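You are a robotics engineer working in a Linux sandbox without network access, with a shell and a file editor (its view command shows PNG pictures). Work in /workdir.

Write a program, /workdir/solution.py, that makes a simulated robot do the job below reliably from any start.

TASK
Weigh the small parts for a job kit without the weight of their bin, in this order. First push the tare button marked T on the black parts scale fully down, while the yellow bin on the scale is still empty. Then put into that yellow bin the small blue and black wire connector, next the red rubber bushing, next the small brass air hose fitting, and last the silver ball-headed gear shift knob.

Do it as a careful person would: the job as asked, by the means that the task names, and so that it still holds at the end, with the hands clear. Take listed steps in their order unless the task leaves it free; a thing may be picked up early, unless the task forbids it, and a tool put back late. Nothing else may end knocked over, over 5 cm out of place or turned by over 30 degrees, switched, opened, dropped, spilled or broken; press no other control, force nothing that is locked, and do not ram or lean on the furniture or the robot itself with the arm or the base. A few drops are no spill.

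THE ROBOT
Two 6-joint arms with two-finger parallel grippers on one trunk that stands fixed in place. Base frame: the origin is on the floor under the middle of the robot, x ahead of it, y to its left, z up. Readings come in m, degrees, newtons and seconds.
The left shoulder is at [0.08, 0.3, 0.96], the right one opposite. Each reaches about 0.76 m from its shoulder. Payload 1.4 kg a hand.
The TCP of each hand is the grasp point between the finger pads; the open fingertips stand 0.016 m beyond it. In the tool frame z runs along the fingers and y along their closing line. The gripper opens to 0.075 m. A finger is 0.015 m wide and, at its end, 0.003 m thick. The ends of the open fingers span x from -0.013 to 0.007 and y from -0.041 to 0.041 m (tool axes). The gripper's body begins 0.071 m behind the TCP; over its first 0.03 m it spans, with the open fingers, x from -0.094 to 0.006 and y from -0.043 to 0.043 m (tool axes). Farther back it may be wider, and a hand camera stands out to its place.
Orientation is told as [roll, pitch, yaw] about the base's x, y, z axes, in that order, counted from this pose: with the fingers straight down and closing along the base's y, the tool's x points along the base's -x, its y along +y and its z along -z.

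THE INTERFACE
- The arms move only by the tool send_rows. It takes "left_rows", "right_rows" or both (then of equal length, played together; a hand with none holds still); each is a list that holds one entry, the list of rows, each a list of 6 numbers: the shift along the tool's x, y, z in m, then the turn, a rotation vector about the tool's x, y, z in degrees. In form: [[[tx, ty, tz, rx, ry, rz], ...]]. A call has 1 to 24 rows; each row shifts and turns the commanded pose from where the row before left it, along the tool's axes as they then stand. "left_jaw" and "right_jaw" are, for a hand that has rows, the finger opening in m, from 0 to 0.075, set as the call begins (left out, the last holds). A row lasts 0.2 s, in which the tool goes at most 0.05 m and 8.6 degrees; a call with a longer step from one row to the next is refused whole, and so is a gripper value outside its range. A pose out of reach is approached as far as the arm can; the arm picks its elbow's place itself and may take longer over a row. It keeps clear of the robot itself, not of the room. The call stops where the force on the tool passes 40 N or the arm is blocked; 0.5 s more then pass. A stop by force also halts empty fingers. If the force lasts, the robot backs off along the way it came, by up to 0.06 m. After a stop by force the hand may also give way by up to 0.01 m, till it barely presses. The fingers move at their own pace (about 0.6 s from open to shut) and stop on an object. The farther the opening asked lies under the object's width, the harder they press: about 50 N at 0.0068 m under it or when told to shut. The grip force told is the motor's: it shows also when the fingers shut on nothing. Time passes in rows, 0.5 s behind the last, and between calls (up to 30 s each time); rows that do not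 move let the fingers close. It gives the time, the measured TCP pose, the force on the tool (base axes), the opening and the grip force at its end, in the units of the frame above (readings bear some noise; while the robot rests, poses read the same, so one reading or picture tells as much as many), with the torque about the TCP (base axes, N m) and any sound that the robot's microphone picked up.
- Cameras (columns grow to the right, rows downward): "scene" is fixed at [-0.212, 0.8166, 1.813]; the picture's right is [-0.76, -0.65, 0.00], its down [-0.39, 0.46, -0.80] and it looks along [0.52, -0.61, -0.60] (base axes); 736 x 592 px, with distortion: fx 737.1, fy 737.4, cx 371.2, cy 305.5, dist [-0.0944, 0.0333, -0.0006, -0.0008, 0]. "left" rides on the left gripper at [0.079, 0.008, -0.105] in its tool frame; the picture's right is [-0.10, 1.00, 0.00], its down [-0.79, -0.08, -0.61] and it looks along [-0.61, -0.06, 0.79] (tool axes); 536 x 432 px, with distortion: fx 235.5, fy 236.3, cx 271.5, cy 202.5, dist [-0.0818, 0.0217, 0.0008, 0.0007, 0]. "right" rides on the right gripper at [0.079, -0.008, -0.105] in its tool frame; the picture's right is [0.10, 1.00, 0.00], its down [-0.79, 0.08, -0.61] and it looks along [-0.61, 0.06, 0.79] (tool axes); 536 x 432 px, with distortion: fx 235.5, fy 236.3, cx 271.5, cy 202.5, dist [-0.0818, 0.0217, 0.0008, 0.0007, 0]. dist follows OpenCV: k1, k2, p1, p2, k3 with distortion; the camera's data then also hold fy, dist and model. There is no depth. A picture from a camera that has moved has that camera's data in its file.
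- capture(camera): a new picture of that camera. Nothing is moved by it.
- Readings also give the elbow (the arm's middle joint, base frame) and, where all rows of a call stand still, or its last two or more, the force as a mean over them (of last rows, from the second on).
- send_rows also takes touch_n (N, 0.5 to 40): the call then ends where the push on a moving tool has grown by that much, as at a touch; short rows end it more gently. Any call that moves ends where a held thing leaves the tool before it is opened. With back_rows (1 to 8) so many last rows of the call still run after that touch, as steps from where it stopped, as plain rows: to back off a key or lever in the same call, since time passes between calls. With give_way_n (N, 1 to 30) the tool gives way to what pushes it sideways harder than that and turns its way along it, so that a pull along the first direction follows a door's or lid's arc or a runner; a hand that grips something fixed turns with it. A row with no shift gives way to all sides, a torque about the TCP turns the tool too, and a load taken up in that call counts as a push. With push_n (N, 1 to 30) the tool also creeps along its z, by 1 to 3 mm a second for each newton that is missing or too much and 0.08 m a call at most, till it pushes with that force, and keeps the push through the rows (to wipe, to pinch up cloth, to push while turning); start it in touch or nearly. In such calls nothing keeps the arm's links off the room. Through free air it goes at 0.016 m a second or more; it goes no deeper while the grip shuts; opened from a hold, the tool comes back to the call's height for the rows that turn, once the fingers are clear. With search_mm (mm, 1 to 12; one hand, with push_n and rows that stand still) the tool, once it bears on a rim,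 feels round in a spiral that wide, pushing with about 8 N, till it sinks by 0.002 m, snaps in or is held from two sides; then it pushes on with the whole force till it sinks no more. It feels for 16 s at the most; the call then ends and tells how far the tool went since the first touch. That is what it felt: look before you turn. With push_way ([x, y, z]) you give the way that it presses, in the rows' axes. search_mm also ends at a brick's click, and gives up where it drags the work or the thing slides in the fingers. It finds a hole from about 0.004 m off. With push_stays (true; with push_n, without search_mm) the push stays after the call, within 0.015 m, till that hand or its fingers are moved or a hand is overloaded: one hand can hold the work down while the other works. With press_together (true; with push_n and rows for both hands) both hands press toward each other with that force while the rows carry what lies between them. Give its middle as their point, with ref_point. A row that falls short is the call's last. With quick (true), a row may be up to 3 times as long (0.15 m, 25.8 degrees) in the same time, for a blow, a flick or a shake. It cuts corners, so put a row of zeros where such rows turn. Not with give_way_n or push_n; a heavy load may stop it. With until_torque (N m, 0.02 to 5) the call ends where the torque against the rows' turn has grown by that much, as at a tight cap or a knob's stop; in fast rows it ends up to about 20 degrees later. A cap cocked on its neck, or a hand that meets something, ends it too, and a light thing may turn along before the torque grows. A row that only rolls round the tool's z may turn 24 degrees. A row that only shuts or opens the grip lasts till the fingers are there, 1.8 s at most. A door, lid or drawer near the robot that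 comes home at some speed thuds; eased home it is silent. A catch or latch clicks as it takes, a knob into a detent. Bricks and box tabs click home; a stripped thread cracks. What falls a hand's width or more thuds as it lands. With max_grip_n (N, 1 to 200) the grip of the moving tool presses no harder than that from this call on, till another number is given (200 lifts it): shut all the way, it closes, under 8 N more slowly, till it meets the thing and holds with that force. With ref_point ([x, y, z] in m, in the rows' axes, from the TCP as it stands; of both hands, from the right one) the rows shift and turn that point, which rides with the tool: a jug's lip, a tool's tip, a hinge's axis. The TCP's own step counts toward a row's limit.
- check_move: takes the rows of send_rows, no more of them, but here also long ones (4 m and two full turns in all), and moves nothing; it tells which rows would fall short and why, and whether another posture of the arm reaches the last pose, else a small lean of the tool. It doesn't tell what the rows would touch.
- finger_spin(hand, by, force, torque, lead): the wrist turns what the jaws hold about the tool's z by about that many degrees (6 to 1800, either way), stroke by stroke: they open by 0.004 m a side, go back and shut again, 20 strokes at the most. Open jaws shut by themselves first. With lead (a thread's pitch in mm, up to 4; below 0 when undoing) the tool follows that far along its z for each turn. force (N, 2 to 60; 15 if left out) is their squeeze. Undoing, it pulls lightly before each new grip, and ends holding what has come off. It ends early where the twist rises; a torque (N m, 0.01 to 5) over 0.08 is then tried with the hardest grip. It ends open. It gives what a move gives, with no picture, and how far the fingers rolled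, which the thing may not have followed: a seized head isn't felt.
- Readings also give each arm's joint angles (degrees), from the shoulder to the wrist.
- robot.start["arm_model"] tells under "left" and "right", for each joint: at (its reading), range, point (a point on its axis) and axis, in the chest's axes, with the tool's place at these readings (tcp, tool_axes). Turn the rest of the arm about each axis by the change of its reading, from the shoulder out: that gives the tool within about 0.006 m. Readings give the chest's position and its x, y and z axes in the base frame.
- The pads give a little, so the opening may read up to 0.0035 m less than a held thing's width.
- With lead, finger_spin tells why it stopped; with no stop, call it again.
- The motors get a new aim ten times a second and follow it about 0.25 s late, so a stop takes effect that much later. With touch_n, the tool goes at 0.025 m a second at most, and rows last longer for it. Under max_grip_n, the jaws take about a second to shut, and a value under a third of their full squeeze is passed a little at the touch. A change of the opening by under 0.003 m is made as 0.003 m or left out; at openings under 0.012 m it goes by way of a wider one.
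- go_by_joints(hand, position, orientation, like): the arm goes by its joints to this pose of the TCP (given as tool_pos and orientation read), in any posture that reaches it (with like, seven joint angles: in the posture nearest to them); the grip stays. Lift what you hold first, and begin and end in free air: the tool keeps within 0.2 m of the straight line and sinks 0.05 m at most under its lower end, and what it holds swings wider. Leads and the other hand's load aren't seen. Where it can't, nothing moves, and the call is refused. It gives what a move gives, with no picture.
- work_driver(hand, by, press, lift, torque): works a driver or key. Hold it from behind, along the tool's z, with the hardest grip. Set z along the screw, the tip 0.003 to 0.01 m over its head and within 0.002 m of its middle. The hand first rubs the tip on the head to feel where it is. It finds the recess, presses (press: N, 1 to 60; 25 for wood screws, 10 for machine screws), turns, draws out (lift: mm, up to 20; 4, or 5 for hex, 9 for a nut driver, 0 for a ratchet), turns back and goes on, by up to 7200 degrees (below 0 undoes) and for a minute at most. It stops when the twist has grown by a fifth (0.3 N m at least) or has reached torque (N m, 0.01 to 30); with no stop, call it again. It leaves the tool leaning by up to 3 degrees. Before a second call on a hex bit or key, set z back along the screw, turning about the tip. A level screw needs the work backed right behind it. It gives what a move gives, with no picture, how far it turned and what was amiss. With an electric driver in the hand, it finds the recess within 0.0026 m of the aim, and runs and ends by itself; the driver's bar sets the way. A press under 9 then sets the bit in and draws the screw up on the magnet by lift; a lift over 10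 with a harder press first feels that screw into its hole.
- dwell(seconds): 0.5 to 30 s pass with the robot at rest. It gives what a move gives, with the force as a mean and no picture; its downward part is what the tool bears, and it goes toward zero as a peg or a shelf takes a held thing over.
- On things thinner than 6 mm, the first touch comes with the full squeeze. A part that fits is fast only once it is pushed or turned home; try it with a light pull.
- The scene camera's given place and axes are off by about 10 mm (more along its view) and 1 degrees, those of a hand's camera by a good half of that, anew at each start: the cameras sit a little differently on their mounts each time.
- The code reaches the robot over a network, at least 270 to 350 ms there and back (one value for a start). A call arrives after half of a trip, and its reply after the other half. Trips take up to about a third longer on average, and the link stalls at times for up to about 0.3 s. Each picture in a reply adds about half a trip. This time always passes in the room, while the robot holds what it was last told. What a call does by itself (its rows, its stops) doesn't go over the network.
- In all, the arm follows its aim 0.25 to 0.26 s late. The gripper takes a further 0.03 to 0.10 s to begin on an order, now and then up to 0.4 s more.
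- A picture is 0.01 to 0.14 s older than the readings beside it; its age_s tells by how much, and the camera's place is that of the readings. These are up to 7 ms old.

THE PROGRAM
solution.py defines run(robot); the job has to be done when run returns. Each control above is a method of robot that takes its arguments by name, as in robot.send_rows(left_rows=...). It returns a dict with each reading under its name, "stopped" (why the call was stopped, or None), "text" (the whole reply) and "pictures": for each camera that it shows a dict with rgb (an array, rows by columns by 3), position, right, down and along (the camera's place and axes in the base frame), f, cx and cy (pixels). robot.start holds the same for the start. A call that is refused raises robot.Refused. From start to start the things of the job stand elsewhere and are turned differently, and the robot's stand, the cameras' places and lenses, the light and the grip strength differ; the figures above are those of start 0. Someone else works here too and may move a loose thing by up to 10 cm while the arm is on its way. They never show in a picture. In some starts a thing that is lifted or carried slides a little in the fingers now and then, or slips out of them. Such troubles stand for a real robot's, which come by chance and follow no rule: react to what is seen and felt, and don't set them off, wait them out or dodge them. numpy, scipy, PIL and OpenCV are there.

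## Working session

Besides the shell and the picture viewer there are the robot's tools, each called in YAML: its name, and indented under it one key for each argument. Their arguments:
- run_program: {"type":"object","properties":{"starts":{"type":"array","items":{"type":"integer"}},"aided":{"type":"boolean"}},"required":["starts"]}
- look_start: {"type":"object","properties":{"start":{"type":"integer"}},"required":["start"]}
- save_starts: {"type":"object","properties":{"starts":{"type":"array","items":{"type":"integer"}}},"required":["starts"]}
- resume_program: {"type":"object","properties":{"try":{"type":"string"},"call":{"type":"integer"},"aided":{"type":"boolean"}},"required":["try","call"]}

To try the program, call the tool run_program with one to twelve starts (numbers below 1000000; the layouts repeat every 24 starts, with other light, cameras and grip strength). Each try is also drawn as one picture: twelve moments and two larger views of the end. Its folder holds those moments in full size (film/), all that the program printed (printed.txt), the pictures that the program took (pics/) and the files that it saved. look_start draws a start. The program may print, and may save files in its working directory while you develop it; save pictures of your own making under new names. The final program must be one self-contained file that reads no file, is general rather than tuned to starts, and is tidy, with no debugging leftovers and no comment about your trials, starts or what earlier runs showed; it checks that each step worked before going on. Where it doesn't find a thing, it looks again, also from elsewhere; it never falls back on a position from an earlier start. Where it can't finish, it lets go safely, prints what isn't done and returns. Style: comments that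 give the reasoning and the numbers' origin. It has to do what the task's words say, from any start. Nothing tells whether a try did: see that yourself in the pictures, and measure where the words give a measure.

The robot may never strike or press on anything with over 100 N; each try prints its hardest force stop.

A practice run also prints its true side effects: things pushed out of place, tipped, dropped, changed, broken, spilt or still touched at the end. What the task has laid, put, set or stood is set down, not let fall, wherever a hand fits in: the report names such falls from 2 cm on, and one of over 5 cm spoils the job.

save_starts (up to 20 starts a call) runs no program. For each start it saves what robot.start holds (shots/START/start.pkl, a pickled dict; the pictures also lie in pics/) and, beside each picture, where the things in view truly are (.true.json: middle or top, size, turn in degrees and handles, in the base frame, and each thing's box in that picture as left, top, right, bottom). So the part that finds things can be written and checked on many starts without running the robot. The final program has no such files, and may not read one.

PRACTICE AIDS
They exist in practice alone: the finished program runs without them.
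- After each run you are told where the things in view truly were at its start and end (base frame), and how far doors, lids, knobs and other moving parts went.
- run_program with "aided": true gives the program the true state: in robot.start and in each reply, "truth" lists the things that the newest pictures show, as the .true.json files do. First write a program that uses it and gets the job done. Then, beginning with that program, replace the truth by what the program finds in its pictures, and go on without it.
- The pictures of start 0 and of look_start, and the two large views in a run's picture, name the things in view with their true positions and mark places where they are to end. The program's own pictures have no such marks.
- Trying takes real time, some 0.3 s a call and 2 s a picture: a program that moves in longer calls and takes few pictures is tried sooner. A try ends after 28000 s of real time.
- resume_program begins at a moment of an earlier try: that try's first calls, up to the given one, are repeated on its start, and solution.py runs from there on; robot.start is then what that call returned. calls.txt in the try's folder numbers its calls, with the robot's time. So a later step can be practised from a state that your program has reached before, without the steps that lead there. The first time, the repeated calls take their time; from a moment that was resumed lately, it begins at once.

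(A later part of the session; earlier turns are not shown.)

run_program:
  starts: [201649,229803,882243,963412,304037,380096,232402,753972,680773,355744,359537,250986]
  aided: true

```text
start 201649: the program ran to its end; ended at 267 s after 121 calls; force stops 0; side effects: none; picture: runs/028_start201649/film.png
truly, at the start (base frame, m): parts scale tare button middle [0.544, -0.065, 0.949], slid to -0.0 (shut 0.0, open 0.002); wire connector middle [0.561, -0.149, 0.947], turned -93.0 degrees; parts bin middle [0.648, -0.01, 0.986], turned 180.0 degrees; sway bar bushing middle [0.598, -0.217, 0.943], turned 153.0 degrees; air fitting middle [0.68, 0.138, 0.949], turned -171.0 degrees; shift knob middle [0.545, 0.164, 0.947], turned 78.0 degrees; wheel cleaner bottle middle [0.627, 0.463, 1.042], turned -120.0 degrees; onboard air compressor middle [0.72, -0.362, 0.984], turned -170.0 degrees; parts scale middle [0.63, -0.01, 0.939], turned -90.0 degrees; race number card middle [0.703, -0.042, 0.93], its own corners [[0.589, -0.094, 0.931], [0.785, -0.136, 0.93], [0.816, 0.01, 0.93], [0.621, 0.053, 0.93]], 100% lying open; sunglasses middle [0.795, -0.21, 0.95], turned -180.0 degrees; shop vacuum switch middle [0.632, -0.025, 0.677], turned to -0.0 degrees (shut 0.0, open 50.0); bench grinder switch middle [0.809, 0.265, 0.961], turned to -0.0 degrees (shut 0.0, open 50.0); vacuum floor nozzle middle [0.744, 0.168, 0.673], turned -90.0 degrees
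truly, at the end (base frame, m): parts scale tare button middle [0.544, -0.065, 0.949], slid to -0.0 (shut 0.0, open 0.002); wire connector middle [0.672, -0.047, 0.968], turned -5.0 degrees; parts bin middle [0.648, -0.01, 0.985], turned -180.0 degrees; sway bar bushing middle [0.663, -0.019, 0.964], turned 156.0 degrees; air fitting middle [0.673, 0.041, 0.97], turned 161.0 degrees; shift knob middle [0.631, 0.02, 0.968], turned 123.0 degrees; wheel cleaner bottle middle [0.627, 0.463, 1.042], turned -120.0 degrees; onboard air compressor middle [0.72, -0.362, 0.984], turned -170.0 degrees; parts scale middle [0.63, -0.01, 0.939], turned -90.0 degrees; bench grinder switch middle [0.809, 0.265, 0.961], turned to -0.0 degrees (shut 0.0, open 50.0); sunglasses middle [0.795, -0.21, 0.95], turned -180.0 degrees; race number card middle [0.703, -0.042, 0.93], its own corners [[0.589, -0.094, 0.931], [0.785, -0.136, 0.93], [0.816, 0.01, 0.93], [0.621, 0.053, 0.93]], 100% lying open
truly, parts that move: parts scale tare button slides from 0 (shut) to 2 (open) mm: -0 at the start, -0 to 2 on the way, -0 at the end; shop vacuum switch turns from 0 (shut) to 50 (open) degrees: -0 at the start, -0 to -0 on the way, -0 at the end; bench grinder switch turns from 0 (shut) to 50 (open) degrees: -0 at the start, -0 to -0 on the way, -0 at the end; bench grinder stone turns from 0 (shut) to 360 (open) degrees: 0 at the start, 0 to 0 on the way, 0 at the end; bench grinder wire wheel turns from 0 (shut) to 360 (open) degrees: 0 at the start, 0 to 0 on the way, 0 at the end

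start 229803: the program ran to its end; ended at 369 s after 160 calls; force stops 0; side effects: none; picture: runs/028_start229803/film.png
truly, at the start (base frame, m): parts scale tare button middle [0.544, -0.165, 0.949], slid to -0.0 (shut 0.0, open 0.002); wire connector middle [0.586, -0.305, 0.947], turned 121.0 degrees; parts bin middle [0.648, -0.11, 0.986], turned 180.0 degrees; sway bar bushing middle [0.685, -0.326, 0.943], turned 128.0 degrees; air fitting middle [0.616, 0.201, 0.949], turned 133.0 degrees; shift knob middle [0.71, 0.053, 0.947], turned 7.0 degrees; wheel cleaner bottle middle [0.627, 0.363, 1.042], turned -120.0 degrees; parts scale middle [0.63, -0.11, 0.939], turned -90.0 degrees; bench vise screw handle middle [0.461, 0.62, 0.94], turned to -0.0 degrees (shut -1800.0, open 3600.0); race number card middle [0.703, -0.142, 0.93], its own corners [[0.589, -0.194, 0.931], [0.785, -0.236, 0.93], [0.816, -0.09, 0.93], [0.621, -0.047, 0.93]], 100% lying open; onboard air compressor middle [0.72, -0.462, 0.984], turned -170.0 degrees; shop vacuum switch middle [0.632, -0.125, 0.677], turned to -0.0 degrees (shut 0.0, open 50.0); bench vise jaw middle [0.55, 0.62, 1.014], slid to 0.03 (shut 0.0, open 0.09); sunglasses middle [0.795, -0.31, 0.95], turned -180.0 degrees; bench grinder switch middle [0.809, 0.165, 0.961], turned to -0.0 degrees (shut 0.0, open 50.0)
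truly, at the end (base frame, m): parts scale tare button middle [0.544, -0.165, 0.949], slid to -0.0 (shut 0.0, open 0.002); wire connector middle [0.659, -0.175, 0.968], turned 151.0 degrees; parts bin middle [0.649, -0.11, 0.985], turned -180.0 degrees; sway bar bushing middle [0.666, -0.096, 0.964], turned 148.0 degrees; air fitting middle [0.671, -0.054, 0.97], turned 79.0 degrees; shift knob middle [0.654, -0.126, 0.966], turned -25.0 degrees; wheel cleaner bottle middle [0.627, 0.363, 1.042], turned -120.0 degrees; parts scale middle [0.63, -0.11, 0.939], turned -90.0 degrees; onboard air compressor middle [0.72, -0.462, 0.984], turned -170.0 degrees; bench vise jaw middle [0.55, 0.62, 1.014], slid to 0.03 (shut 0.0, open 0.09); race number card middle [0.703, -0.142, 0.93], its own corners [[0.589, -0.194, 0.931], [0.785, -0.236, 0.93], [0.816, -0.09, 0.93], [0.621, -0.047, 0.93]], 100% lying open; bench vise screw handle middle [0.461, 0.62, 0.94], turned to -0.0 degrees (shut -1800.0, open 3600.0); sunglasses middle [0.795, -0.31, 0.95], turned -180.0 degrees; bench grinder switch middle [0.809, 0.165, 0.961], turned to -0.0 degrees (shut 0.0, open 50.0)
truly, parts that move: parts scale tare button slides from 0 (shut) to 2 (open) mm: -0 at the start, -0 to 2 on the way, -0 at the end; bench vise screw handle turns from -1800 (shut) to 3600 (open) degrees: -0 at the start, -0 to -0 on the way, -0 at the end; shop vacuum switch turns from 0 (shut) to 50 (open) degrees: -0 at the start, -0 to -0 on the way, -0 at the end; bench vise jaw slides from 0 (shut) to 90 (open) mm: 30 at the start, 30 to 30 on the way, 30 at the end; bench grinder switch turns from 0 (shut) to 50 (open) degrees: -0 at the start, -0 to -0 on the way, -0 at the end; bench grinder stone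 turns from 0 (shut) to 360 (open) degrees: 0 at the start, 0 to 0 on the way, 0 at the end; bench grinder wire wheel turns from 0 (shut) to 360 (open) degrees: 0 at the start, 0 to 0 on the way, 0 at the end

start 882243: the program ran to its end; ended at 370 s after 160 calls; force stops 0; side effects: none; picture: runs/028_start882243/film.png
truly, at the start (base frame, m): parts scale tare button middle [0.544, -0.165, 0.949], slid to -0.0 (shut 0.0, open 0.002); wire connector middle [0.586, -0.305, 0.947], turned 121.0 degrees; parts bin middle [0.648, -0.11, 0.986], turned 180.0 degrees; sway bar bushing middle [0.685, -0.326, 0.943], turned 128.0 degrees; air fitting middle [0.616, 0.201, 0.949], turned 133.0 degrees; shift knob middle [0.71, 0.053, 0.947], turned 7.0 degrees; wheel cleaner bottle middle [0.627, 0.363, 1.042], turned -120.0 degrees; parts scale middle [0.63, -0.11, 0.939], turned -90.0 degrees; bench vise screw handle middle [0.461, 0.62, 0.94], turned to -0.0 degrees (shut -1800.0, open 3600.0); race number card middle [0.703, -0.142, 0.93], its own corners [[0.589, -0.194, 0.931], [0.785, -0.236, 0.93], [0.816, -0.09, 0.93], [0.621, -0.047, 0.93]], 100% lying open; onboard air compressor middle [0.72, -0.462, 0.984], turned -170.0 degrees; shop vacuum switch middle [0.632, -0.125, 0.677], turned to -0.0 degrees (shut 0.0, open 50.0); sunglasses middle [0.795, -0.31, 0.95], turned -180.0 degrees; bench grinder switch middle [0.809, 0.165, 0.961], turned to -0.0 degrees (shut 0.0, open 50.0)
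truly, at the end (base frame, m): parts scale tare button middle [0.544, -0.165, 0.949], slid to -0.0 (shut 0.0, open 0.002); wire connector middle [0.688, -0.14, 0.968], turned 91.0 degrees; parts bin middle [0.649, -0.11, 0.985], turned -180.0 degrees; sway bar bushing middle [0.666, -0.075, 0.964], turned 154.0 degrees; air fitting middle [0.672, -0.039, 0.97], turned 88.0 degrees; shift knob middle [0.652, -0.156, 0.965], turned -50.0 degrees; wheel cleaner bottle middle [0.627, 0.363, 1.042], turned -120.0 degrees; parts scale middle [0.63, -0.11, 0.939], turned -90.0 degrees; onboard air compressor middle [0.72, -0.462, 0.984], turned -170.0 degrees; race number card middle [0.703, -0.142, 0.93], its own corners [[0.589, -0.194, 0.931], [0.785, -0.236, 0.93], [0.816, -0.09, 0.93], [0.621, -0.047, 0.93]], 100% lying open; sunglasses middle [0.795, -0.31, 0.95], turned -180.0 degrees; bench grinder switch middle [0.809, 0.165, 0.961], turned to -0.0 degrees (shut 0.0, open 50.0)
truly, parts that move: parts scale tare button slides from 0 (shut) to 2 (open) mm: -0 at the start, -0 to 2 on the way, -0 at the end; bench vise screw handle turns from -1800 (shut) to 3600 (open) degrees: -0 at the start, -0 to -0 on the way, -0 at the end; shop vacuum switch turns from 0 (shut) to 50 (open) degrees: -0 at the start, -0 to -0 on the way, -0 at the end; bench grinder switch turns from 0 (shut) to 50 (open) degrees: -0 at the start, -0 to -0 on the way, -0 at the end; bench vise jaw slides from 0 (shut) to 90 (open) mm: 30 at the start, 30 to 30 on the way, 30 at the end; bench grinder stone turns from 0 (shut) to 360 (open) degrees: 0 at the start, 0 to 0 on the way, 0 at the end; bench grinder wire wheel turns from 0 (shut) to 360 (open) degrees: 0 at the start, 0 to 0 on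 the way, 0 at the end

start 963412: the program ran to its end; ended at 316 s after 139 calls; force stops 0; side effects: none; picture: runs/028_start963412/film.png
truly, at the start (base frame, m): parts scale tare button middle [0.494, -0.065, 0.949], slid to -0.0 (shut 0.0, open 0.002); wire connector middle [0.498, -0.209, 0.947], turned 112.0 degrees; parts bin middle [0.598, -0.01, 0.986], turned 180.0 degrees; sway bar bushing middle [0.57, -0.223, 0.943], turned -150.0 degrees; air fitting middle [0.603, 0.263, 0.949], turned -17.0 degrees; shift knob middle [0.552, 0.138, 0.947], turned -170.0 degrees; wheel cleaner bottle middle [0.577, 0.463, 1.042], turned -120.0 degrees; onboard air compressor middle [0.67, -0.362, 0.984], turned -170.0 degrees; parts scale middle [0.58, -0.01, 0.939], turned -90.0 degrees; race number card middle [0.653, -0.042, 0.93], its own corners [[0.539, -0.094, 0.931], [0.735, -0.136, 0.93], [0.766, 0.01, 0.93], [0.571, 0.052, 0.93]], 100% lying open; shop vacuum switch middle [0.582, -0.025, 0.677], turned to -0.0 degrees (shut 0.0, open 50.0)
truly, at the end (base frame, m): parts scale tare button middle [0.494, -0.065, 0.949], slid to -0.0 (shut 0.0, open 0.002); wire connector middle [0.605, -0.056, 0.968], turned 112.0 degrees; parts bin middle [0.598, -0.01, 0.985], turned -180.0 degrees; sway bar bushing middle [0.617, -0.002, 0.964], turned -137.0 degrees; air fitting middle [0.619, 0.039, 0.97], turned -96.0 degrees; shift knob middle [0.598, -0.069, 0.976], turned -174.0 degrees; wheel cleaner bottle middle [0.577, 0.463, 1.042], turned -120.0 degrees; onboard air compressor middle [0.67, -0.362, 0.984], turned -170.0 degrees; parts scale middle [0.58, -0.01, 0.939], turned -90.0 degrees; bench grinder switch middle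 [0.759, 0.265, 0.961], turned to -0.0 degrees (shut 0.0, open 50.0); sunglasses middle [0.745, -0.21, 0.95], turned -180.0 degrees; race number card middle [0.653, -0.042, 0.93], its own corners [[0.539, -0.094, 0.931], [0.735, -0.136, 0.93], [0.766, 0.01, 0.93], [0.571, 0.052, 0.93]], 100% lying open; bench grinder wire wheel middle [0.845, 0.4, 1.045], turned to 0.0 degrees (shut 0.0, open 360.0)
truly, parts that move: parts scale tare button slides from 0 (shut) to 2 (open) mm: -0 at the start, -0 to 2 on the way, -0 at the end; shop vacuum switch turns from 0 (shut) to 50 (open) degrees: -0 at the start, -0 to -0 on the way, -0 at the end; bench grinder switch turns from 0 (shut) to 50 (open) degrees: -0 at the start, -0 to -0 on the way, -0 at the end; bench grinder wire wheel turns from 0 (shut) to 360 (open) degrees: 0 at the start, 0 to 0 on the way, 0 at the end; bench vise jaw slides from 0 (shut) to 90 (open) mm: 30 at the start, 30 to 30 on the way, 30 at the end; bench grinder stone turns from 0 (shut) to 360 (open) degrees: 0 at the start, 0 to 0 on the way, 0 at the end

start 304037: the program ran to its end; ended at 307 s after 142 calls; force stops 0; side effects: none; picture: runs/028_start304037/film.png
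truly, at the start (base frame, m): parts scale tare button middle [0.544, -0.115, 0.949], slid to -0.0 (shut 0.0, open 0.002); wire connector middle [0.541, -0.208, 0.947], turned -35.0 degrees; parts bin middle [0.648, -0.06, 0.986], turned 180.0 degrees; sway bar bushing middle [0.646, -0.275, 0.943], turned 42.0 degrees; air fitting middle [0.587, 0.184, 0.949], turned -125.0 degrees; shift knob middle [0.701, 0.081, 0.947], turned 43.0 degrees; wheel cleaner bottle middle [0.627, 0.413, 1.042], turned -120.0 degrees; parts scale middle [0.63, -0.06, 0.939], turned -90.0 degrees; onboard air compressor middle [0.72, -0.412, 0.984], turned -170.0 degrees; race number card middle [0.703, -0.092, 0.93], its own corners [[0.589, -0.144, 0.931], [0.785, -0.186, 0.93], [0.816, -0.04, 0.93], [0.621, 0.003, 0.93]], 100% lying open; bench vise screw handle middle [0.461, 0.67, 0.94], turned to -0.0 degrees (shut -1800.0, open 3600.0); shop vacuum switch middle [0.632, -0.075, 0.677], turned to -0.0 degrees (shut 0.0, open 50.0); sunglasses middle [0.795, -0.26, 0.95], turned -180.0 degrees; bench vise jaw middle [0.55, 0.67, 1.014], slid to 0.03 (shut 0.0, open 0.09); vacuum floor nozzle middle [0.744, 0.118, 0.673], turned -90.0 degrees
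truly, at the end (base frame, m): parts scale tare button middle [0.544, -0.115, 0.949], slid to -0.0 (shut 0.0, open 0.002); wire connector middle [0.645, -0.109, 0.968], turned 22.0 degrees; parts bin middle [0.648, -0.06, 0.985], turned 180.0 degrees; sway bar bushing middle [0.66, -0.046, 0.964], turned 66.0 degrees; air fitting middle [0.675, -0.007, 0.97], turned -174.0 degrees; shift knob middle [0.639, -0.024, 0.968], turned 52.0 degrees; wheel cleaner bottle middle [0.627, 0.413, 1.042], turned -120.0 degrees; onboard air compressor middle [0.72, -0.412, 0.984], turned -170.0 degrees; parts scale middle [0.63, -0.06, 0.939], turned -90.0 degrees; race number card middle [0.703, -0.092, 0.93], its own corners [[0.589, -0.144, 0.931], [0.785, -0.186, 0.93], [0.816, -0.04, 0.93], [0.621, 0.003, 0.93]], 100% lying open; bench vise jaw middle [0.55, 0.67, 1.014], slid to 0.03 (shut 0.0, open 0.09); sunglasses middle [0.795, -0.26, 0.95], turned -180.0 degrees; bench vise screw handle middle [0.461, 0.67, 0.94], turned to -0.0 degrees (shut -1800.0, open 3600.0); bench grinder switch middle [0.809, 0.215, 0.961], turned to -0.0 degrees (shut 0.0, open 50.0)
truly, parts that move: parts scale tare button slides from 0 (shut) to 2 (open) mm: -0 at the start, -0 to 2 on the way, -0 at the end; bench vise screw handle turns from -1800 (shut) to 3600 (open) degrees: -0 at the start, -0 to -0 on the way, -0 at the end; shop vacuum switch turns from 0 (shut) to 50 (open) degrees: -0 at the start, -0 to -0 on the way, -0 at the end; bench vise jaw slides from 0 (shut) to 90 (open) mm: 30 at the start, 30 to 30 on the way, 30 at the end; bench grinder switch turns from 0 (shut) to 50 (open) degrees: -0 at the start, -0 to -0 on the way, -0 at the end; bench grinder stone turns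 from 0 (shut) to 360 (open) degrees: 0 at the start, 0 to 0 on the way, 0 at the end; bench grinder wire wheel turns from 0 (shut) to 360 (open) degrees: 0 at the start, 0 to 0 on the way, 0 at the end

start 380096: the program ran to its end; ended at 275 s after 122 calls; force stops 0; side effects: none; picture: runs/028_start380096/film.png
truly, at the start (base frame, m): parts scale tare button middle [0.544, -0.015, 0.949], slid to -0.0 (shut 0.0, open 0.002); wire connector middle [0.555, -0.191, 0.947], turned 172.0 degrees; parts bin middle [0.648, 0.04, 0.986], turned 180.0 degrees; sway bar bushing middle [0.657, -0.19, 0.943], turned -54.0 degrees; air fitting middle [0.652, 0.342, 0.949], turned 43.0 degrees; shift knob middle [0.638, 0.183, 0.947], turned 46.0 degrees; onboard air compressor middle [0.72, -0.312, 0.984], turned -170.0 degrees; wheel cleaner bottle middle [0.627, 0.513, 1.042], turned -120.0 degrees; parts scale middle [0.63, 0.04, 0.939], turned -90.0 degrees; vacuum floor nozzle middle [0.744, 0.218, 0.673], turned -90.0 degrees; shop vacuum switch middle [0.632, 0.025, 0.677], turned to -0.0 degrees (shut 0.0, open 50.0); bench grinder switch middle [0.809, 0.315, 0.961], turned to -0.0 degrees (shut 0.0, open 50.0); race number card middle [0.703, 0.008, 0.93], its own corners [[0.589, -0.044, 0.931], [0.785, -0.086, 0.93], [0.816, 0.06, 0.93], [0.621, 0.103, 0.93]], 100% lying open; sunglasses middle [0.795, -0.16, 0.95], turned -180.0 degrees
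truly, at the end (base frame, m): parts scale tare button middle [0.544, -0.015, 0.949], slid to -0.0 (shut 0.0, open 0.002); wire connector middle [0.666, -0.009, 0.968], turned -135.0 degrees; parts bin middle [0.653, 0.038, 0.985], turned 179.0 degrees; sway bar bushing middle [0.675, 0.03, 0.971], turned -33.0 degrees; air fitting middle [0.678, 0.06, 0.97], turned 26.0 degrees; shift knob middle [0.637, 0.071, 0.968], turned 105.0 degrees; onboard air compressor middle [0.72, -0.312, 0.984], turned -170.0 degrees; wheel cleaner bottle middle [0.627, 0.513, 1.042], turned -120.0 degrees; parts scale middle [0.63, 0.04, 0.939], turned -90.0 degrees; bench grinder switch middle [0.809, 0.315, 0.961], turned to -0.0 degrees (shut 0.0, open 50.0); sunglasses middle [0.795, -0.16, 0.95], turned -180.0 degrees
truly, parts that move: parts scale tare button slides from 0 (shut) to 2 (open) mm: -0 at the start, -0 to 2 on the way, -0 at the end; shop vacuum switch turns from 0 (shut) to 50 (open) degrees: -0 at the start, -0 to -0 on the way, -0 at the end; bench grinder switch turns from 0 (shut) to 50 (open) degrees: -0 at the start, -0 to -0 on the way, -0 at the end; bench grinder stone turns from 0 (shut) to 360 (open) degrees: 0 at the start, 0 to 0 on the way, 0 at the end; bench grinder wire wheel turns from 0 (shut) to 360 (open) degrees: 0 at the start, 0 to 0 on the way, 0 at the end

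start 232402: the program ran to its end; ended at 343 s after 159 calls; force stops 0; side effects: none; picture: runs/028_start232402/film.png
truly, at the start (base frame, m): parts scale tare button middle [0.544, -0.115, 0.949], slid to -0.0 (shut 0.0, open 0.002); wire connector middle [0.657, -0.291, 0.947], turned 126.0 degrees; parts bin middle [0.648, -0.06, 0.986], turned 180.0 degrees; sway bar bushing middle [0.56, -0.222, 0.943], turned 43.0 degrees; air fitting middle [0.519, 0.211, 0.949], turned 146.0 degrees; shift knob middle [0.54, 0.081, 0.947], turned 152.0 degrees; wheel cleaner bottle middle [0.627, 0.413, 1.042], turned -120.0 degrees; onboard air compressor middle [0.72, -0.412, 0.984], turned -170.0 degrees; parts scale middle [0.63, -0.06, 0.939], turned -90.0 degrees; race number card middle [0.703, -0.092, 0.93], its own corners [[0.589, -0.144, 0.931], [0.785, -0.186, 0.93], [0.816, -0.04, 0.93], [0.621, 0.003, 0.93]], 100% lying open; shop vacuum switch middle [0.632, -0.075, 0.677], turned to -0.0 degrees (shut 0.0, open 50.0); sunglasses middle [0.795, -0.26, 0.95], turned -180.0 degrees; bench grinder switch middle [0.809, 0.215, 0.961], turned to -0.0 degrees (shut 0.0, open 50.0); vacuum floor nozzle middle [0.744, 0.118, 0.673], turned -90.0 degrees
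truly, at the end (base frame, m): parts scale tare button middle [0.544, -0.115, 0.949], slid to -0.0 (shut 0.0, open 0.002); wire connector middle [0.665, -0.107, 0.968], turned 95.0 degrees; parts bin middle [0.647, -0.06, 0.985], turned -180.0 degrees; sway bar bushing middle [0.66, -0.037, 0.964], turned 59.0 degrees; air fitting middle [0.674, 0.006, 0.97], turned 86.0 degrees; shift knob middle [0.609, -0.014, 0.965], turned 108.0 degrees; onboard air compressor middle [0.72, -0.412, 0.984], turned -170.0 degrees; parts scale middle [0.63, -0.06, 0.939], turned -90.0 degrees; race number card middle [0.703, -0.092, 0.93], its own corners [[0.589, -0.144, 0.931], [0.785, -0.186, 0.93], [0.816, -0.04, 0.93], [0.621, 0.003, 0.93]], 100% lying open; sunglasses middle [0.795, -0.26, 0.95], turned -180.0 degrees; bench grinder switch middle [0.809, 0.215, 0.961], turned to -0.0 degrees (shut 0.0, open 50.0)
truly, parts that move: parts scale tare button slides from 0 (shut) to 2 (open) mm: -0 at the start, -0 to 2 on the way, -0 at the end; shop vacuum switch turns from 0 (shut) to 50 (open) degrees: -0 at the start, -0 to -0 on the way, -0 at the end; bench grinder switch turns from 0 (shut) to 50 (open) degrees: -0 at the start, -0 to -0 on the way, -0 at the end; bench vise jaw slides from 0 (shut) to 90 (open) mm: 30 at the start, 30 to 30 on the way, 30 at the end; bench vise screw handle turns from -1800 (shut) to 3600 (open) degrees: -0 at the start, -0 to -0 on the way, -0 at the end; bench grinder stone turns from 0 (shut) to 360 (open) degrees: 0 at the start, 0 to 0 on the way, 0 at the end; bench grinder wire wheel turns from 0 (shut) to 360 (open) degrees: 0 at the start, 0 to 0 on the way, 0 at the end

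start 753972: the program ran to its end; ended at 324 s after 148 calls; force stops 0; side effects: none; picture: runs/028_start753972/film.png
truly, at the start (base frame, m): parts scale tare button middle [0.494, -0.115, 0.949], slid to -0.0 (shut 0.0, open 0.002); wire connector middle [0.497, -0.275, 0.947], turned -147.0 degrees; parts bin middle [0.598, -0.06, 0.986], turned 180.0 degrees; sway bar bushing middle [0.615, -0.271, 0.943], turned 118.0 degrees; air fitting middle [0.616, 0.131, 0.949], turned 89.0 degrees; shift knob middle [0.632, 0.069, 0.947], turned -166.0 degrees; wheel cleaner bottle middle [0.577, 0.413, 1.042], turned -120.0 degrees; parts scale middle [0.58, -0.06, 0.939], turned -90.0 degrees; onboard air compressor middle [0.67, -0.412, 0.984], turned -170.0 degrees; race number card middle [0.653, -0.092, 0.93], its own corners [[0.539, -0.144, 0.931], [0.735, -0.186, 0.93], [0.766, -0.04, 0.93], [0.571, 0.003, 0.93]], 100% lying open; shop vacuum switch middle [0.582, -0.075, 0.677], turned to -0.0 degrees (shut 0.0, open 50.0); sunglasses middle [0.745, -0.26, 0.95], turned -180.0 degrees
truly, at the end (base frame, m): parts scale tare button middle [0.494, -0.115, 0.949], slid to -0.0 (shut 0.0, open 0.002); wire connector middle [0.618, -0.103, 0.968], turned -33.0 degrees; parts bin middle [0.598, -0.06, 0.985], turned -180.0 degrees; sway bar bushing middle [0.615, -0.078, 0.973], turned 128.0 degrees; air fitting middle [0.613, -0.04, 0.97], turned 73.0 degrees; shift knob middle [0.602, -0.001, 0.968], turned 166.0 degrees; onboard air compressor middle [0.67, -0.412, 0.984], turned -170.0 degrees; parts scale middle [0.58, -0.06, 0.939], turned -90.0 degrees; race number card middle [0.653, -0.092, 0.93], its own corners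 [[0.539, -0.144, 0.931], [0.735, -0.186, 0.93], [0.766, -0.04, 0.93], [0.571, 0.003, 0.93]], 100% lying open; sunglasses middle [0.745, -0.26, 0.95], turned -180.0 degrees; bench grinder switch middle [0.759, 0.215, 0.961], turned to -0.0 degrees (shut 0.0, open 50.0); bench grinder wire wheel middle [0.845, 0.35, 1.045], turned to 0.0 degrees (shut 0.0, open 360.0)
truly, parts that move: parts scale tare button slides from 0 (shut) to 2 (open) mm: -0 at the start, -0 to 2 on the way, -0 at the end; shop vacuum switch turns from 0 (shut) to 50 (open) degrees: -0 at the start, -0 to -0 on the way, -0 at the end; bench grinder switch turns from 0 (shut) to 50 (open) degrees: -0 at the start, -0 to -0 on the way, -0 at the end; bench grinder wire wheel turns from 0 (shut) to 360 (open) degrees: 0 at the start, 0 to 0 on the way, 0 at the end; bench vise jaw slides from 0 (shut) to 90 (open) mm: 30 at the start, 30 to 30 on the way, 30 at the end; bench grinder stone turns from 0 (shut) to 360 (open) degrees: 0 at the start, 0 to 0 on the way, 0 at the end; bench vise screw handle turns from -1800 (shut) to 3600 (open) degrees: -0 at the start, -0 to -0 on the way, -0 at the end

start 680773: the program ran to its end; ended at 639 s after 245 calls; force stops 0; side effects: none; picture: runs/028_start680773/film.png
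truly, at the start (base frame, m): parts scale tare button middle [0.494, -0.015, 0.949], slid to -0.0 (shut 0.0, open 0.002); wire connector middle [0.586, -0.102, 0.947], turned 12.0 degrees; parts bin middle [0.598, 0.04, 0.986], turned 180.0 degrees; sway bar bushing middle [0.562, -0.175, 0.943], turned -119.0 degrees; air fitting middle [0.479, 0.372, 0.949], turned -74.0 degrees; shift knob middle [0.6, 0.218, 0.947], turned 64.0 degrees; onboard air compressor middle [0.67, -0.312, 0.984], turned -170.0 degrees; wheel cleaner bottle middle [0.577, 0.513, 1.042], turned -120.0 degrees; parts scale middle [0.58, 0.04, 0.939], turned -90.0 degrees; shop vacuum switch middle [0.582, 0.025, 0.677], turned to -0.0 degrees (shut 0.0, open 50.0); vacuum floor nozzle middle [0.694, 0.218, 0.673], turned -90.0 degrees
truly, at the end (base frame, m): parts scale tare button middle [0.494, -0.015, 0.949], slid to -0.0 (shut 0.0, open 0.002); wire connector middle [0.609, 0.006, 0.968], turned 1.0 degrees; parts bin middle [0.599, 0.038, 0.985], turned 180.0 degrees; sway bar bushing middle [0.613, 0.056, 0.964], turned -96.0 degrees; air fitting middle [0.621, -0.028, 0.97], turned -93.0 degrees; shift knob middle [0.545, 0.198, 0.945], turned 44.0 degrees; onboard air compressor middle [0.67, -0.312, 0.984], turned -170.0 degrees; wheel cleaner bottle middle [0.577, 0.513, 1.042], turned -120.0 degrees; parts scale middle [0.58, 0.04, 0.939], turned -90.0 degrees; bench grinder switch middle [0.759, 0.315, 0.961], turned to -0.0 degrees (shut 0.0, open 50.0); sunglasses middle [0.745, -0.16, 0.95], turned -180.0 degrees; race number card middle [0.653, 0.008, 0.93], its own corners [[0.539, -0.044, 0.931], [0.735, -0.086, 0.93], [0.766, 0.06, 0.93], [0.571, 0.103, 0.93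]], 100% lying open; compressor bracket middle [0.689, -0.594, 0.974], turned -165.0 degrees; bench grinder stone middle [0.845, 0.18, 1.045], turned to 0.0 degrees (shut 0.0, open 360.0)
truly, parts that move: parts scale tare button slides from 0 (shut) to 2 (open) mm: -0 at the start, -0 to 2 on the way, -0 at the end; shop vacuum switch turns from 0 (shut) to 50 (open) degrees: -0 at the start, -0 to -0 on the way, -0 at the end; bench grinder switch turns from 0 (shut) to 50 (open) degrees: -0 at the start, -0 to -0 on the way, -0 at the end; bench grinder stone turns from 0 (shut) to 360 (open) degrees: 0 at the start, 0 to 0 on the way, 0 at the end; bench grinder wire wheel turns from 0 (shut) to 360 (open) degrees: 0 at the start, 0 to 0 on the way, 0 at the end; bench vise jaw slides from 0 (shut) to 90 (open) mm: 30 at the start, 30 to 30 on the way, 30 at the end; bench vise screw handle turns from -1800 (shut) to 3600 (open) degrees: -0 at the start, -0 to -0 on the way, -0 at the end
Stopped, because the shift knob could not be gripped and carried. Not done: putting the shift knob in.

start 355744: the program ran to its end; ended at 368 s after 169 calls; force stops 0; side effects: shift knob was let fall 4 cm into its place; picture: runs/028_start355744/film.png
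truly, at the start (base frame, m): parts scale tare button middle [0.544, -0.115, 0.949], slid to -0.0 (shut 0.0, open 0.002); wire connector middle [0.548, -0.188, 0.947], turned 79.0 degrees; parts bin middle [0.648, -0.06, 0.986], turned 180.0 degrees; sway bar bushing middle [0.581, -0.26, 0.943], turned -4.0 degrees; air fitting middle [0.621, 0.214, 0.949], turned -32.0 degrees; shift knob middle [0.697, 0.096, 0.947], turned -79.0 degrees; wheel cleaner bottle middle [0.627, 0.413, 1.042], turned -120.0 degrees; onboard air compressor middle [0.72, -0.412, 0.984], turned -170.0 degrees; parts scale middle [0.63, -0.06, 0.939], turned -90.0 degrees; race number card middle [0.703, -0.092, 0.93], its own corners [[0.589, -0.144, 0.931], [0.785, -0.186, 0.93], [0.816, -0.04, 0.93], [0.621, 0.003, 0.93]], 100% lying open; shop vacuum switch middle [0.632, -0.075, 0.677], turned to -0.0 degrees (shut 0.0, open 50.0); sunglasses middle [0.795, -0.26, 0.95], turned -180.0 degrees; bench grinder switch middle [0.809, 0.215, 0.961], turned to -0.0 degrees (shut 0.0, open 50.0); vacuum floor nozzle middle [0.744, 0.118, 0.673], turned -90.0 degrees
truly, at the end (base frame, m): parts scale tare button middle [0.544, -0.115, 0.949], slid to -0.0 (shut 0.0, open 0.002); wire connector middle [0.652, -0.109, 0.968], turned 63.0 degrees; parts bin middle [0.649, -0.059, 0.985], turned 180.0 degrees; sway bar bushing middle [0.666, -0.032, 0.964], turned 15.0 degrees; air fitting middle [0.69, -0.002, 0.97], turned -60.0 degrees; shift knob middle [0.642, -0.008, 0.966], turned -130.0 degrees; wheel cleaner bottle middle [0.627, 0.413, 1.042], turned -120.0 degrees; onboard air compressor middle [0.72, -0.412, 0.984], turned -170.0 degrees; parts scale middle [0.63, -0.06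, 0.939], turned -90.0 degrees; race number card middle [0.703, -0.092, 0.93], its own corners [[0.589, -0.144, 0.931], [0.785, -0.186, 0.93], [0.816, -0.04, 0.93], [0.621, 0.003, 0.93]], 100% lying open; sunglasses middle [0.795, -0.26, 0.95], turned -180.0 degrees; bench grinder switch middle [0.809, 0.215, 0.961], turned to -0.0 degrees (shut 0.0, open 50.0)
truly, parts that move: parts scale tare button slides from 0 (shut) to 2 (open) mm: -0 at the start, -0 to 2 on the way, -0 at the end; shop vacuum switch turns from 0 (shut) to 50 (open) degrees: -0 at the start, -0 to -0 on the way, -0 at the end; bench grinder switch turns from 0 (shut) to 50 (open) degrees: -0 at the start, -0 to -0 on the way, -0 at the end; bench vise jaw slides from 0 (shut) to 90 (open) mm: 30 at the start, 30 to 30 on the way, 30 at the end; bench vise screw handle turns from -1800 (shut) to 3600 (open) degrees: -0 at the start, -0 to -0 on the way, -0 at the end; bench grinder stone turns from 0 (shut) to 360 (open) degrees: 0 at the start, 0 to 0 on the way, 0 at the end; bench grinder wire wheel turns from 0 (shut) to 360 (open) degrees: 0 at the start, 0 to 0 on the way, 0 at the end

start 359537: the program ran to its end; ended at 269 s after 121 calls; force stops 0; side effects: none; picture: runs/028_start359537/film.png
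truly, at the start (base frame, m): parts scale tare button middle [0.494, -0.015, 0.949], slid to -0.0 (shut 0.0, open 0.002); wire connector middle [0.533, -0.128, 0.947], turned -104.0 degrees; parts bin middle [0.598, 0.04, 0.986], turned 180.0 degrees; sway bar bushing middle [0.623, -0.164, 0.943], turned -127.0 degrees; air fitting middle [0.483, 0.298, 0.949], turned -112.0 degrees; shift knob middle [0.661, 0.182, 0.947], turned 114.0 degrees; onboard air compressor middle [0.67, -0.312, 0.984], turned -170.0 degrees; wheel cleaner bottle middle [0.577, 0.513, 1.042], turned -120.0 degrees; parts scale middle [0.58, 0.04, 0.939], turned -90.0 degrees; shop vacuum switch middle [0.582, 0.025, 0.677], turned to -0.0 degrees (shut 0.0, open 50.0); vacuum floor nozzle middle [0.694, 0.218, 0.673], turned -90.0 degrees
truly, at the end (base frame, m): parts scale tare button middle [0.494, -0.015, 0.949], slid to -0.0 (shut 0.0, open 0.002); wire connector middle [0.637, 0.015, 0.968], turned -89.0 degrees; parts bin middle [0.598, 0.04, 0.985], turned 180.0 degrees; sway bar bushing middle [0.616, 0.061, 0.964], turned -112.0 degrees; air fitting middle [0.557, -0.014, 0.959], turned -35.0 degrees; shift knob middle [0.596, 0.019, 0.965], turned 104.0 degrees; onboard air compressor middle [0.67, -0.312, 0.984], turned -170.0 degrees; wheel cleaner bottle middle [0.577, 0.513, 1.042], turned -120.0 degrees; parts scale middle [0.58, 0.04, 0.939], turned -90.0 degrees; bench grinder switch middle [0.759, 0.315, 0.961], turned to -0.0 degrees (shut 0.0, open 50.0); sunglasses middle [0.745, -0.16, 0.95], turned -180.0 degrees; race number card middle [0.653, 0.008, 0.93], its own corners [[0.539, -0.044, 0.931], [0.735, -0.086, 0.93], [0.766, 0.06, 0.93], [0.571, 0.103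, 0.93]], 100% lying open; compressor bracket middle [0.689, -0.594, 0.974], turned -165.0 degrees; bench grinder stone middle [0.845, 0.18, 1.045], turned to 0.0 degrees (shut 0.0, open 360.0)
truly, parts that move: parts scale tare button slides from 0 (shut) to 2 (open) mm: -0 at the start, -0 to 2 on the way, -0 at the end; shop vacuum switch turns from 0 (shut) to 50 (open) degrees: -0 at the start, -0 to -0 on the way, -0 at the end; bench grinder switch turns from 0 (shut) to 50 (open) degrees: -0 at the start, -0 to -0 on the way, -0 at the end; bench grinder stone turns from 0 (shut) to 360 (open) degrees: 0 at the start, 0 to 0 on the way, 0 at the end; bench grinder wire wheel turns from 0 (shut) to 360 (open) degrees: 0 at the start, 0 to 0 on the way, 0 at the end

start 250986: the program ran to its end; ended at 341 s after 143 calls; force stops 0; side effects: none; picture: runs/028_start250986/film.png
truly, at the start (base frame, m): parts scale tare button middle [0.444, -0.065, 0.949], slid to -0.0 (shut 0.0, open 0.002); wire connector middle [0.497, -0.236, 0.947], turned 82.0 degrees; parts bin middle [0.548, -0.01, 0.986], turned 180.0 degrees; sway bar bushing middle [0.578, -0.184, 0.943], turned 180.0 degrees; air fitting middle [0.587, 0.283, 0.949], turned -45.0 degrees; shift knob middle [0.585, 0.131, 0.947], turned 102.0 degrees; wheel cleaner bottle middle [0.527, 0.463, 1.042], turned -120.0 degrees; onboard air compressor middle [0.62, -0.362, 0.984], turned -170.0 degrees; parts scale middle [0.53, -0.01, 0.939], turned -90.0 degrees; race number card middle [0.603, -0.042, 0.93], its own corners [[0.489, -0.094, 0.931], [0.685, -0.136, 0.93], [0.716, 0.01, 0.93], [0.521, 0.053, 0.93]], 100% lying open; sunglasses middle [0.695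, -0.21, 0.95], turned -180.0 degrees; shop vacuum switch middle [0.532, -0.025, 0.677], turned to -0.0 degrees (shut 0.0, open 50.0); vacuum floor nozzle middle [0.644, 0.168, 0.673], turned -90.0 degrees; bench vise screw handle middle [0.361, 0.72, 0.94], turned to -0.0 degrees (shut -1800.0, open 3600.0)
truly, at the end (base frame, m): parts scale tare button middle [0.444, -0.065, 0.949], slid to -0.0 (shut 0.0, open 0.002); wire connector middle [0.557, -0.058, 0.968], turned 81.0 degrees; parts bin middle [0.548, -0.01, 0.985], turned 180.0 degrees; sway bar bushing middle [0.558, 0.016, 0.964], turned -167.0 degrees; air fitting middle [0.548, -0.024, 0.959], turned -66.0 degrees; shift knob middle [0.541, 0.051, 0.983], turned 127.0 degrees; wheel cleaner bottle middle [0.527, 0.463, 1.042], turned -120.0 degrees; onboard air compressor middle [0.62, -0.362, 0.984], turned -170.0 degrees; bench grinder switch middle [0.709, 0.265, 0.961], turned to -0.0 degrees (shut 0.0, open 50.0); sunglasses middle [0.695, -0.21, 0.95], turned -180.0 degrees; parts scale middle [0.53, -0.01, 0.939], turned -90.0 degrees; race number card middle [0.603, -0.042, 0.93], its own corners [[0.489, -0.094, 0.931], [0.685, -0.136, 0.93], [0.716, 0.01, 0.93], [0.521, 0.053, 0.93]], 100% lying open; bench grinder wire wheel middle [0.795, 0.4, 1.045], turned to 0.0 degrees (shut 0.0, open 360.0); bench grinder stone middle [0.795, 0.13, 1.045], turned to 0.0 degrees (shut 0.0, open 360.0); bench vise jaw middle [0.45, 0.72, 1.014], slid to 0.03 (shut 0.0, open 0.09); compressor bracket middle [0.639, -0.644, 0.974], turned -165.0 degrees
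truly, parts that move: parts scale tare button slides from 0 (shut) to 2 (open) mm: -0 at the start, -0 to 2 on the way, -0 at the end; shop vacuum switch turns from 0 (shut) to 50 (open) degrees: -0 at the start, -0 to -0 on the way, -0 at the end; bench vise screw handle turns from -1800 (shut) to 3600 (open) degrees: -0 at the start, -0 to -0 on the way, -0 at the end; bench vise jaw slides from 0 (shut) to 90 (open) mm: 30 at the start, 30 to 30 on the way, 30 at the end; bench grinder wire wheel turns from 0 (shut) to 360 (open) degrees: 0 at the start, 0 to 0 on the way, 0 at the end; bench grinder switch turns from 0 (shut) to 50 (open) degrees: -0 at the start, -0 to -0 on the way, -0 at the end; bench grinder stone turns from 0 (shut) to 360 (open) degrees: 0 at the start, 0 to 0 on the way, 0 at the end
```

```bash
cd /workdir; ls src; wc -l src/*
```

```text
00_head.py
10_geometry.py
20_arm_model.py
30_bin.py
40_parts.py
50_vision.py
60_planning.py
70_hand.py
80_job.py
   20 src/00_head.py
  153 src/10_geometry.py
  177 src/20_arm_model.py
  236 src/30_bin.py
   99 src/40_parts.py
  311 src/50_vision.py
  335 src/60_planning.py
  191 src/70_hand.py
  402 src/80_job.py
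 1924 total
```

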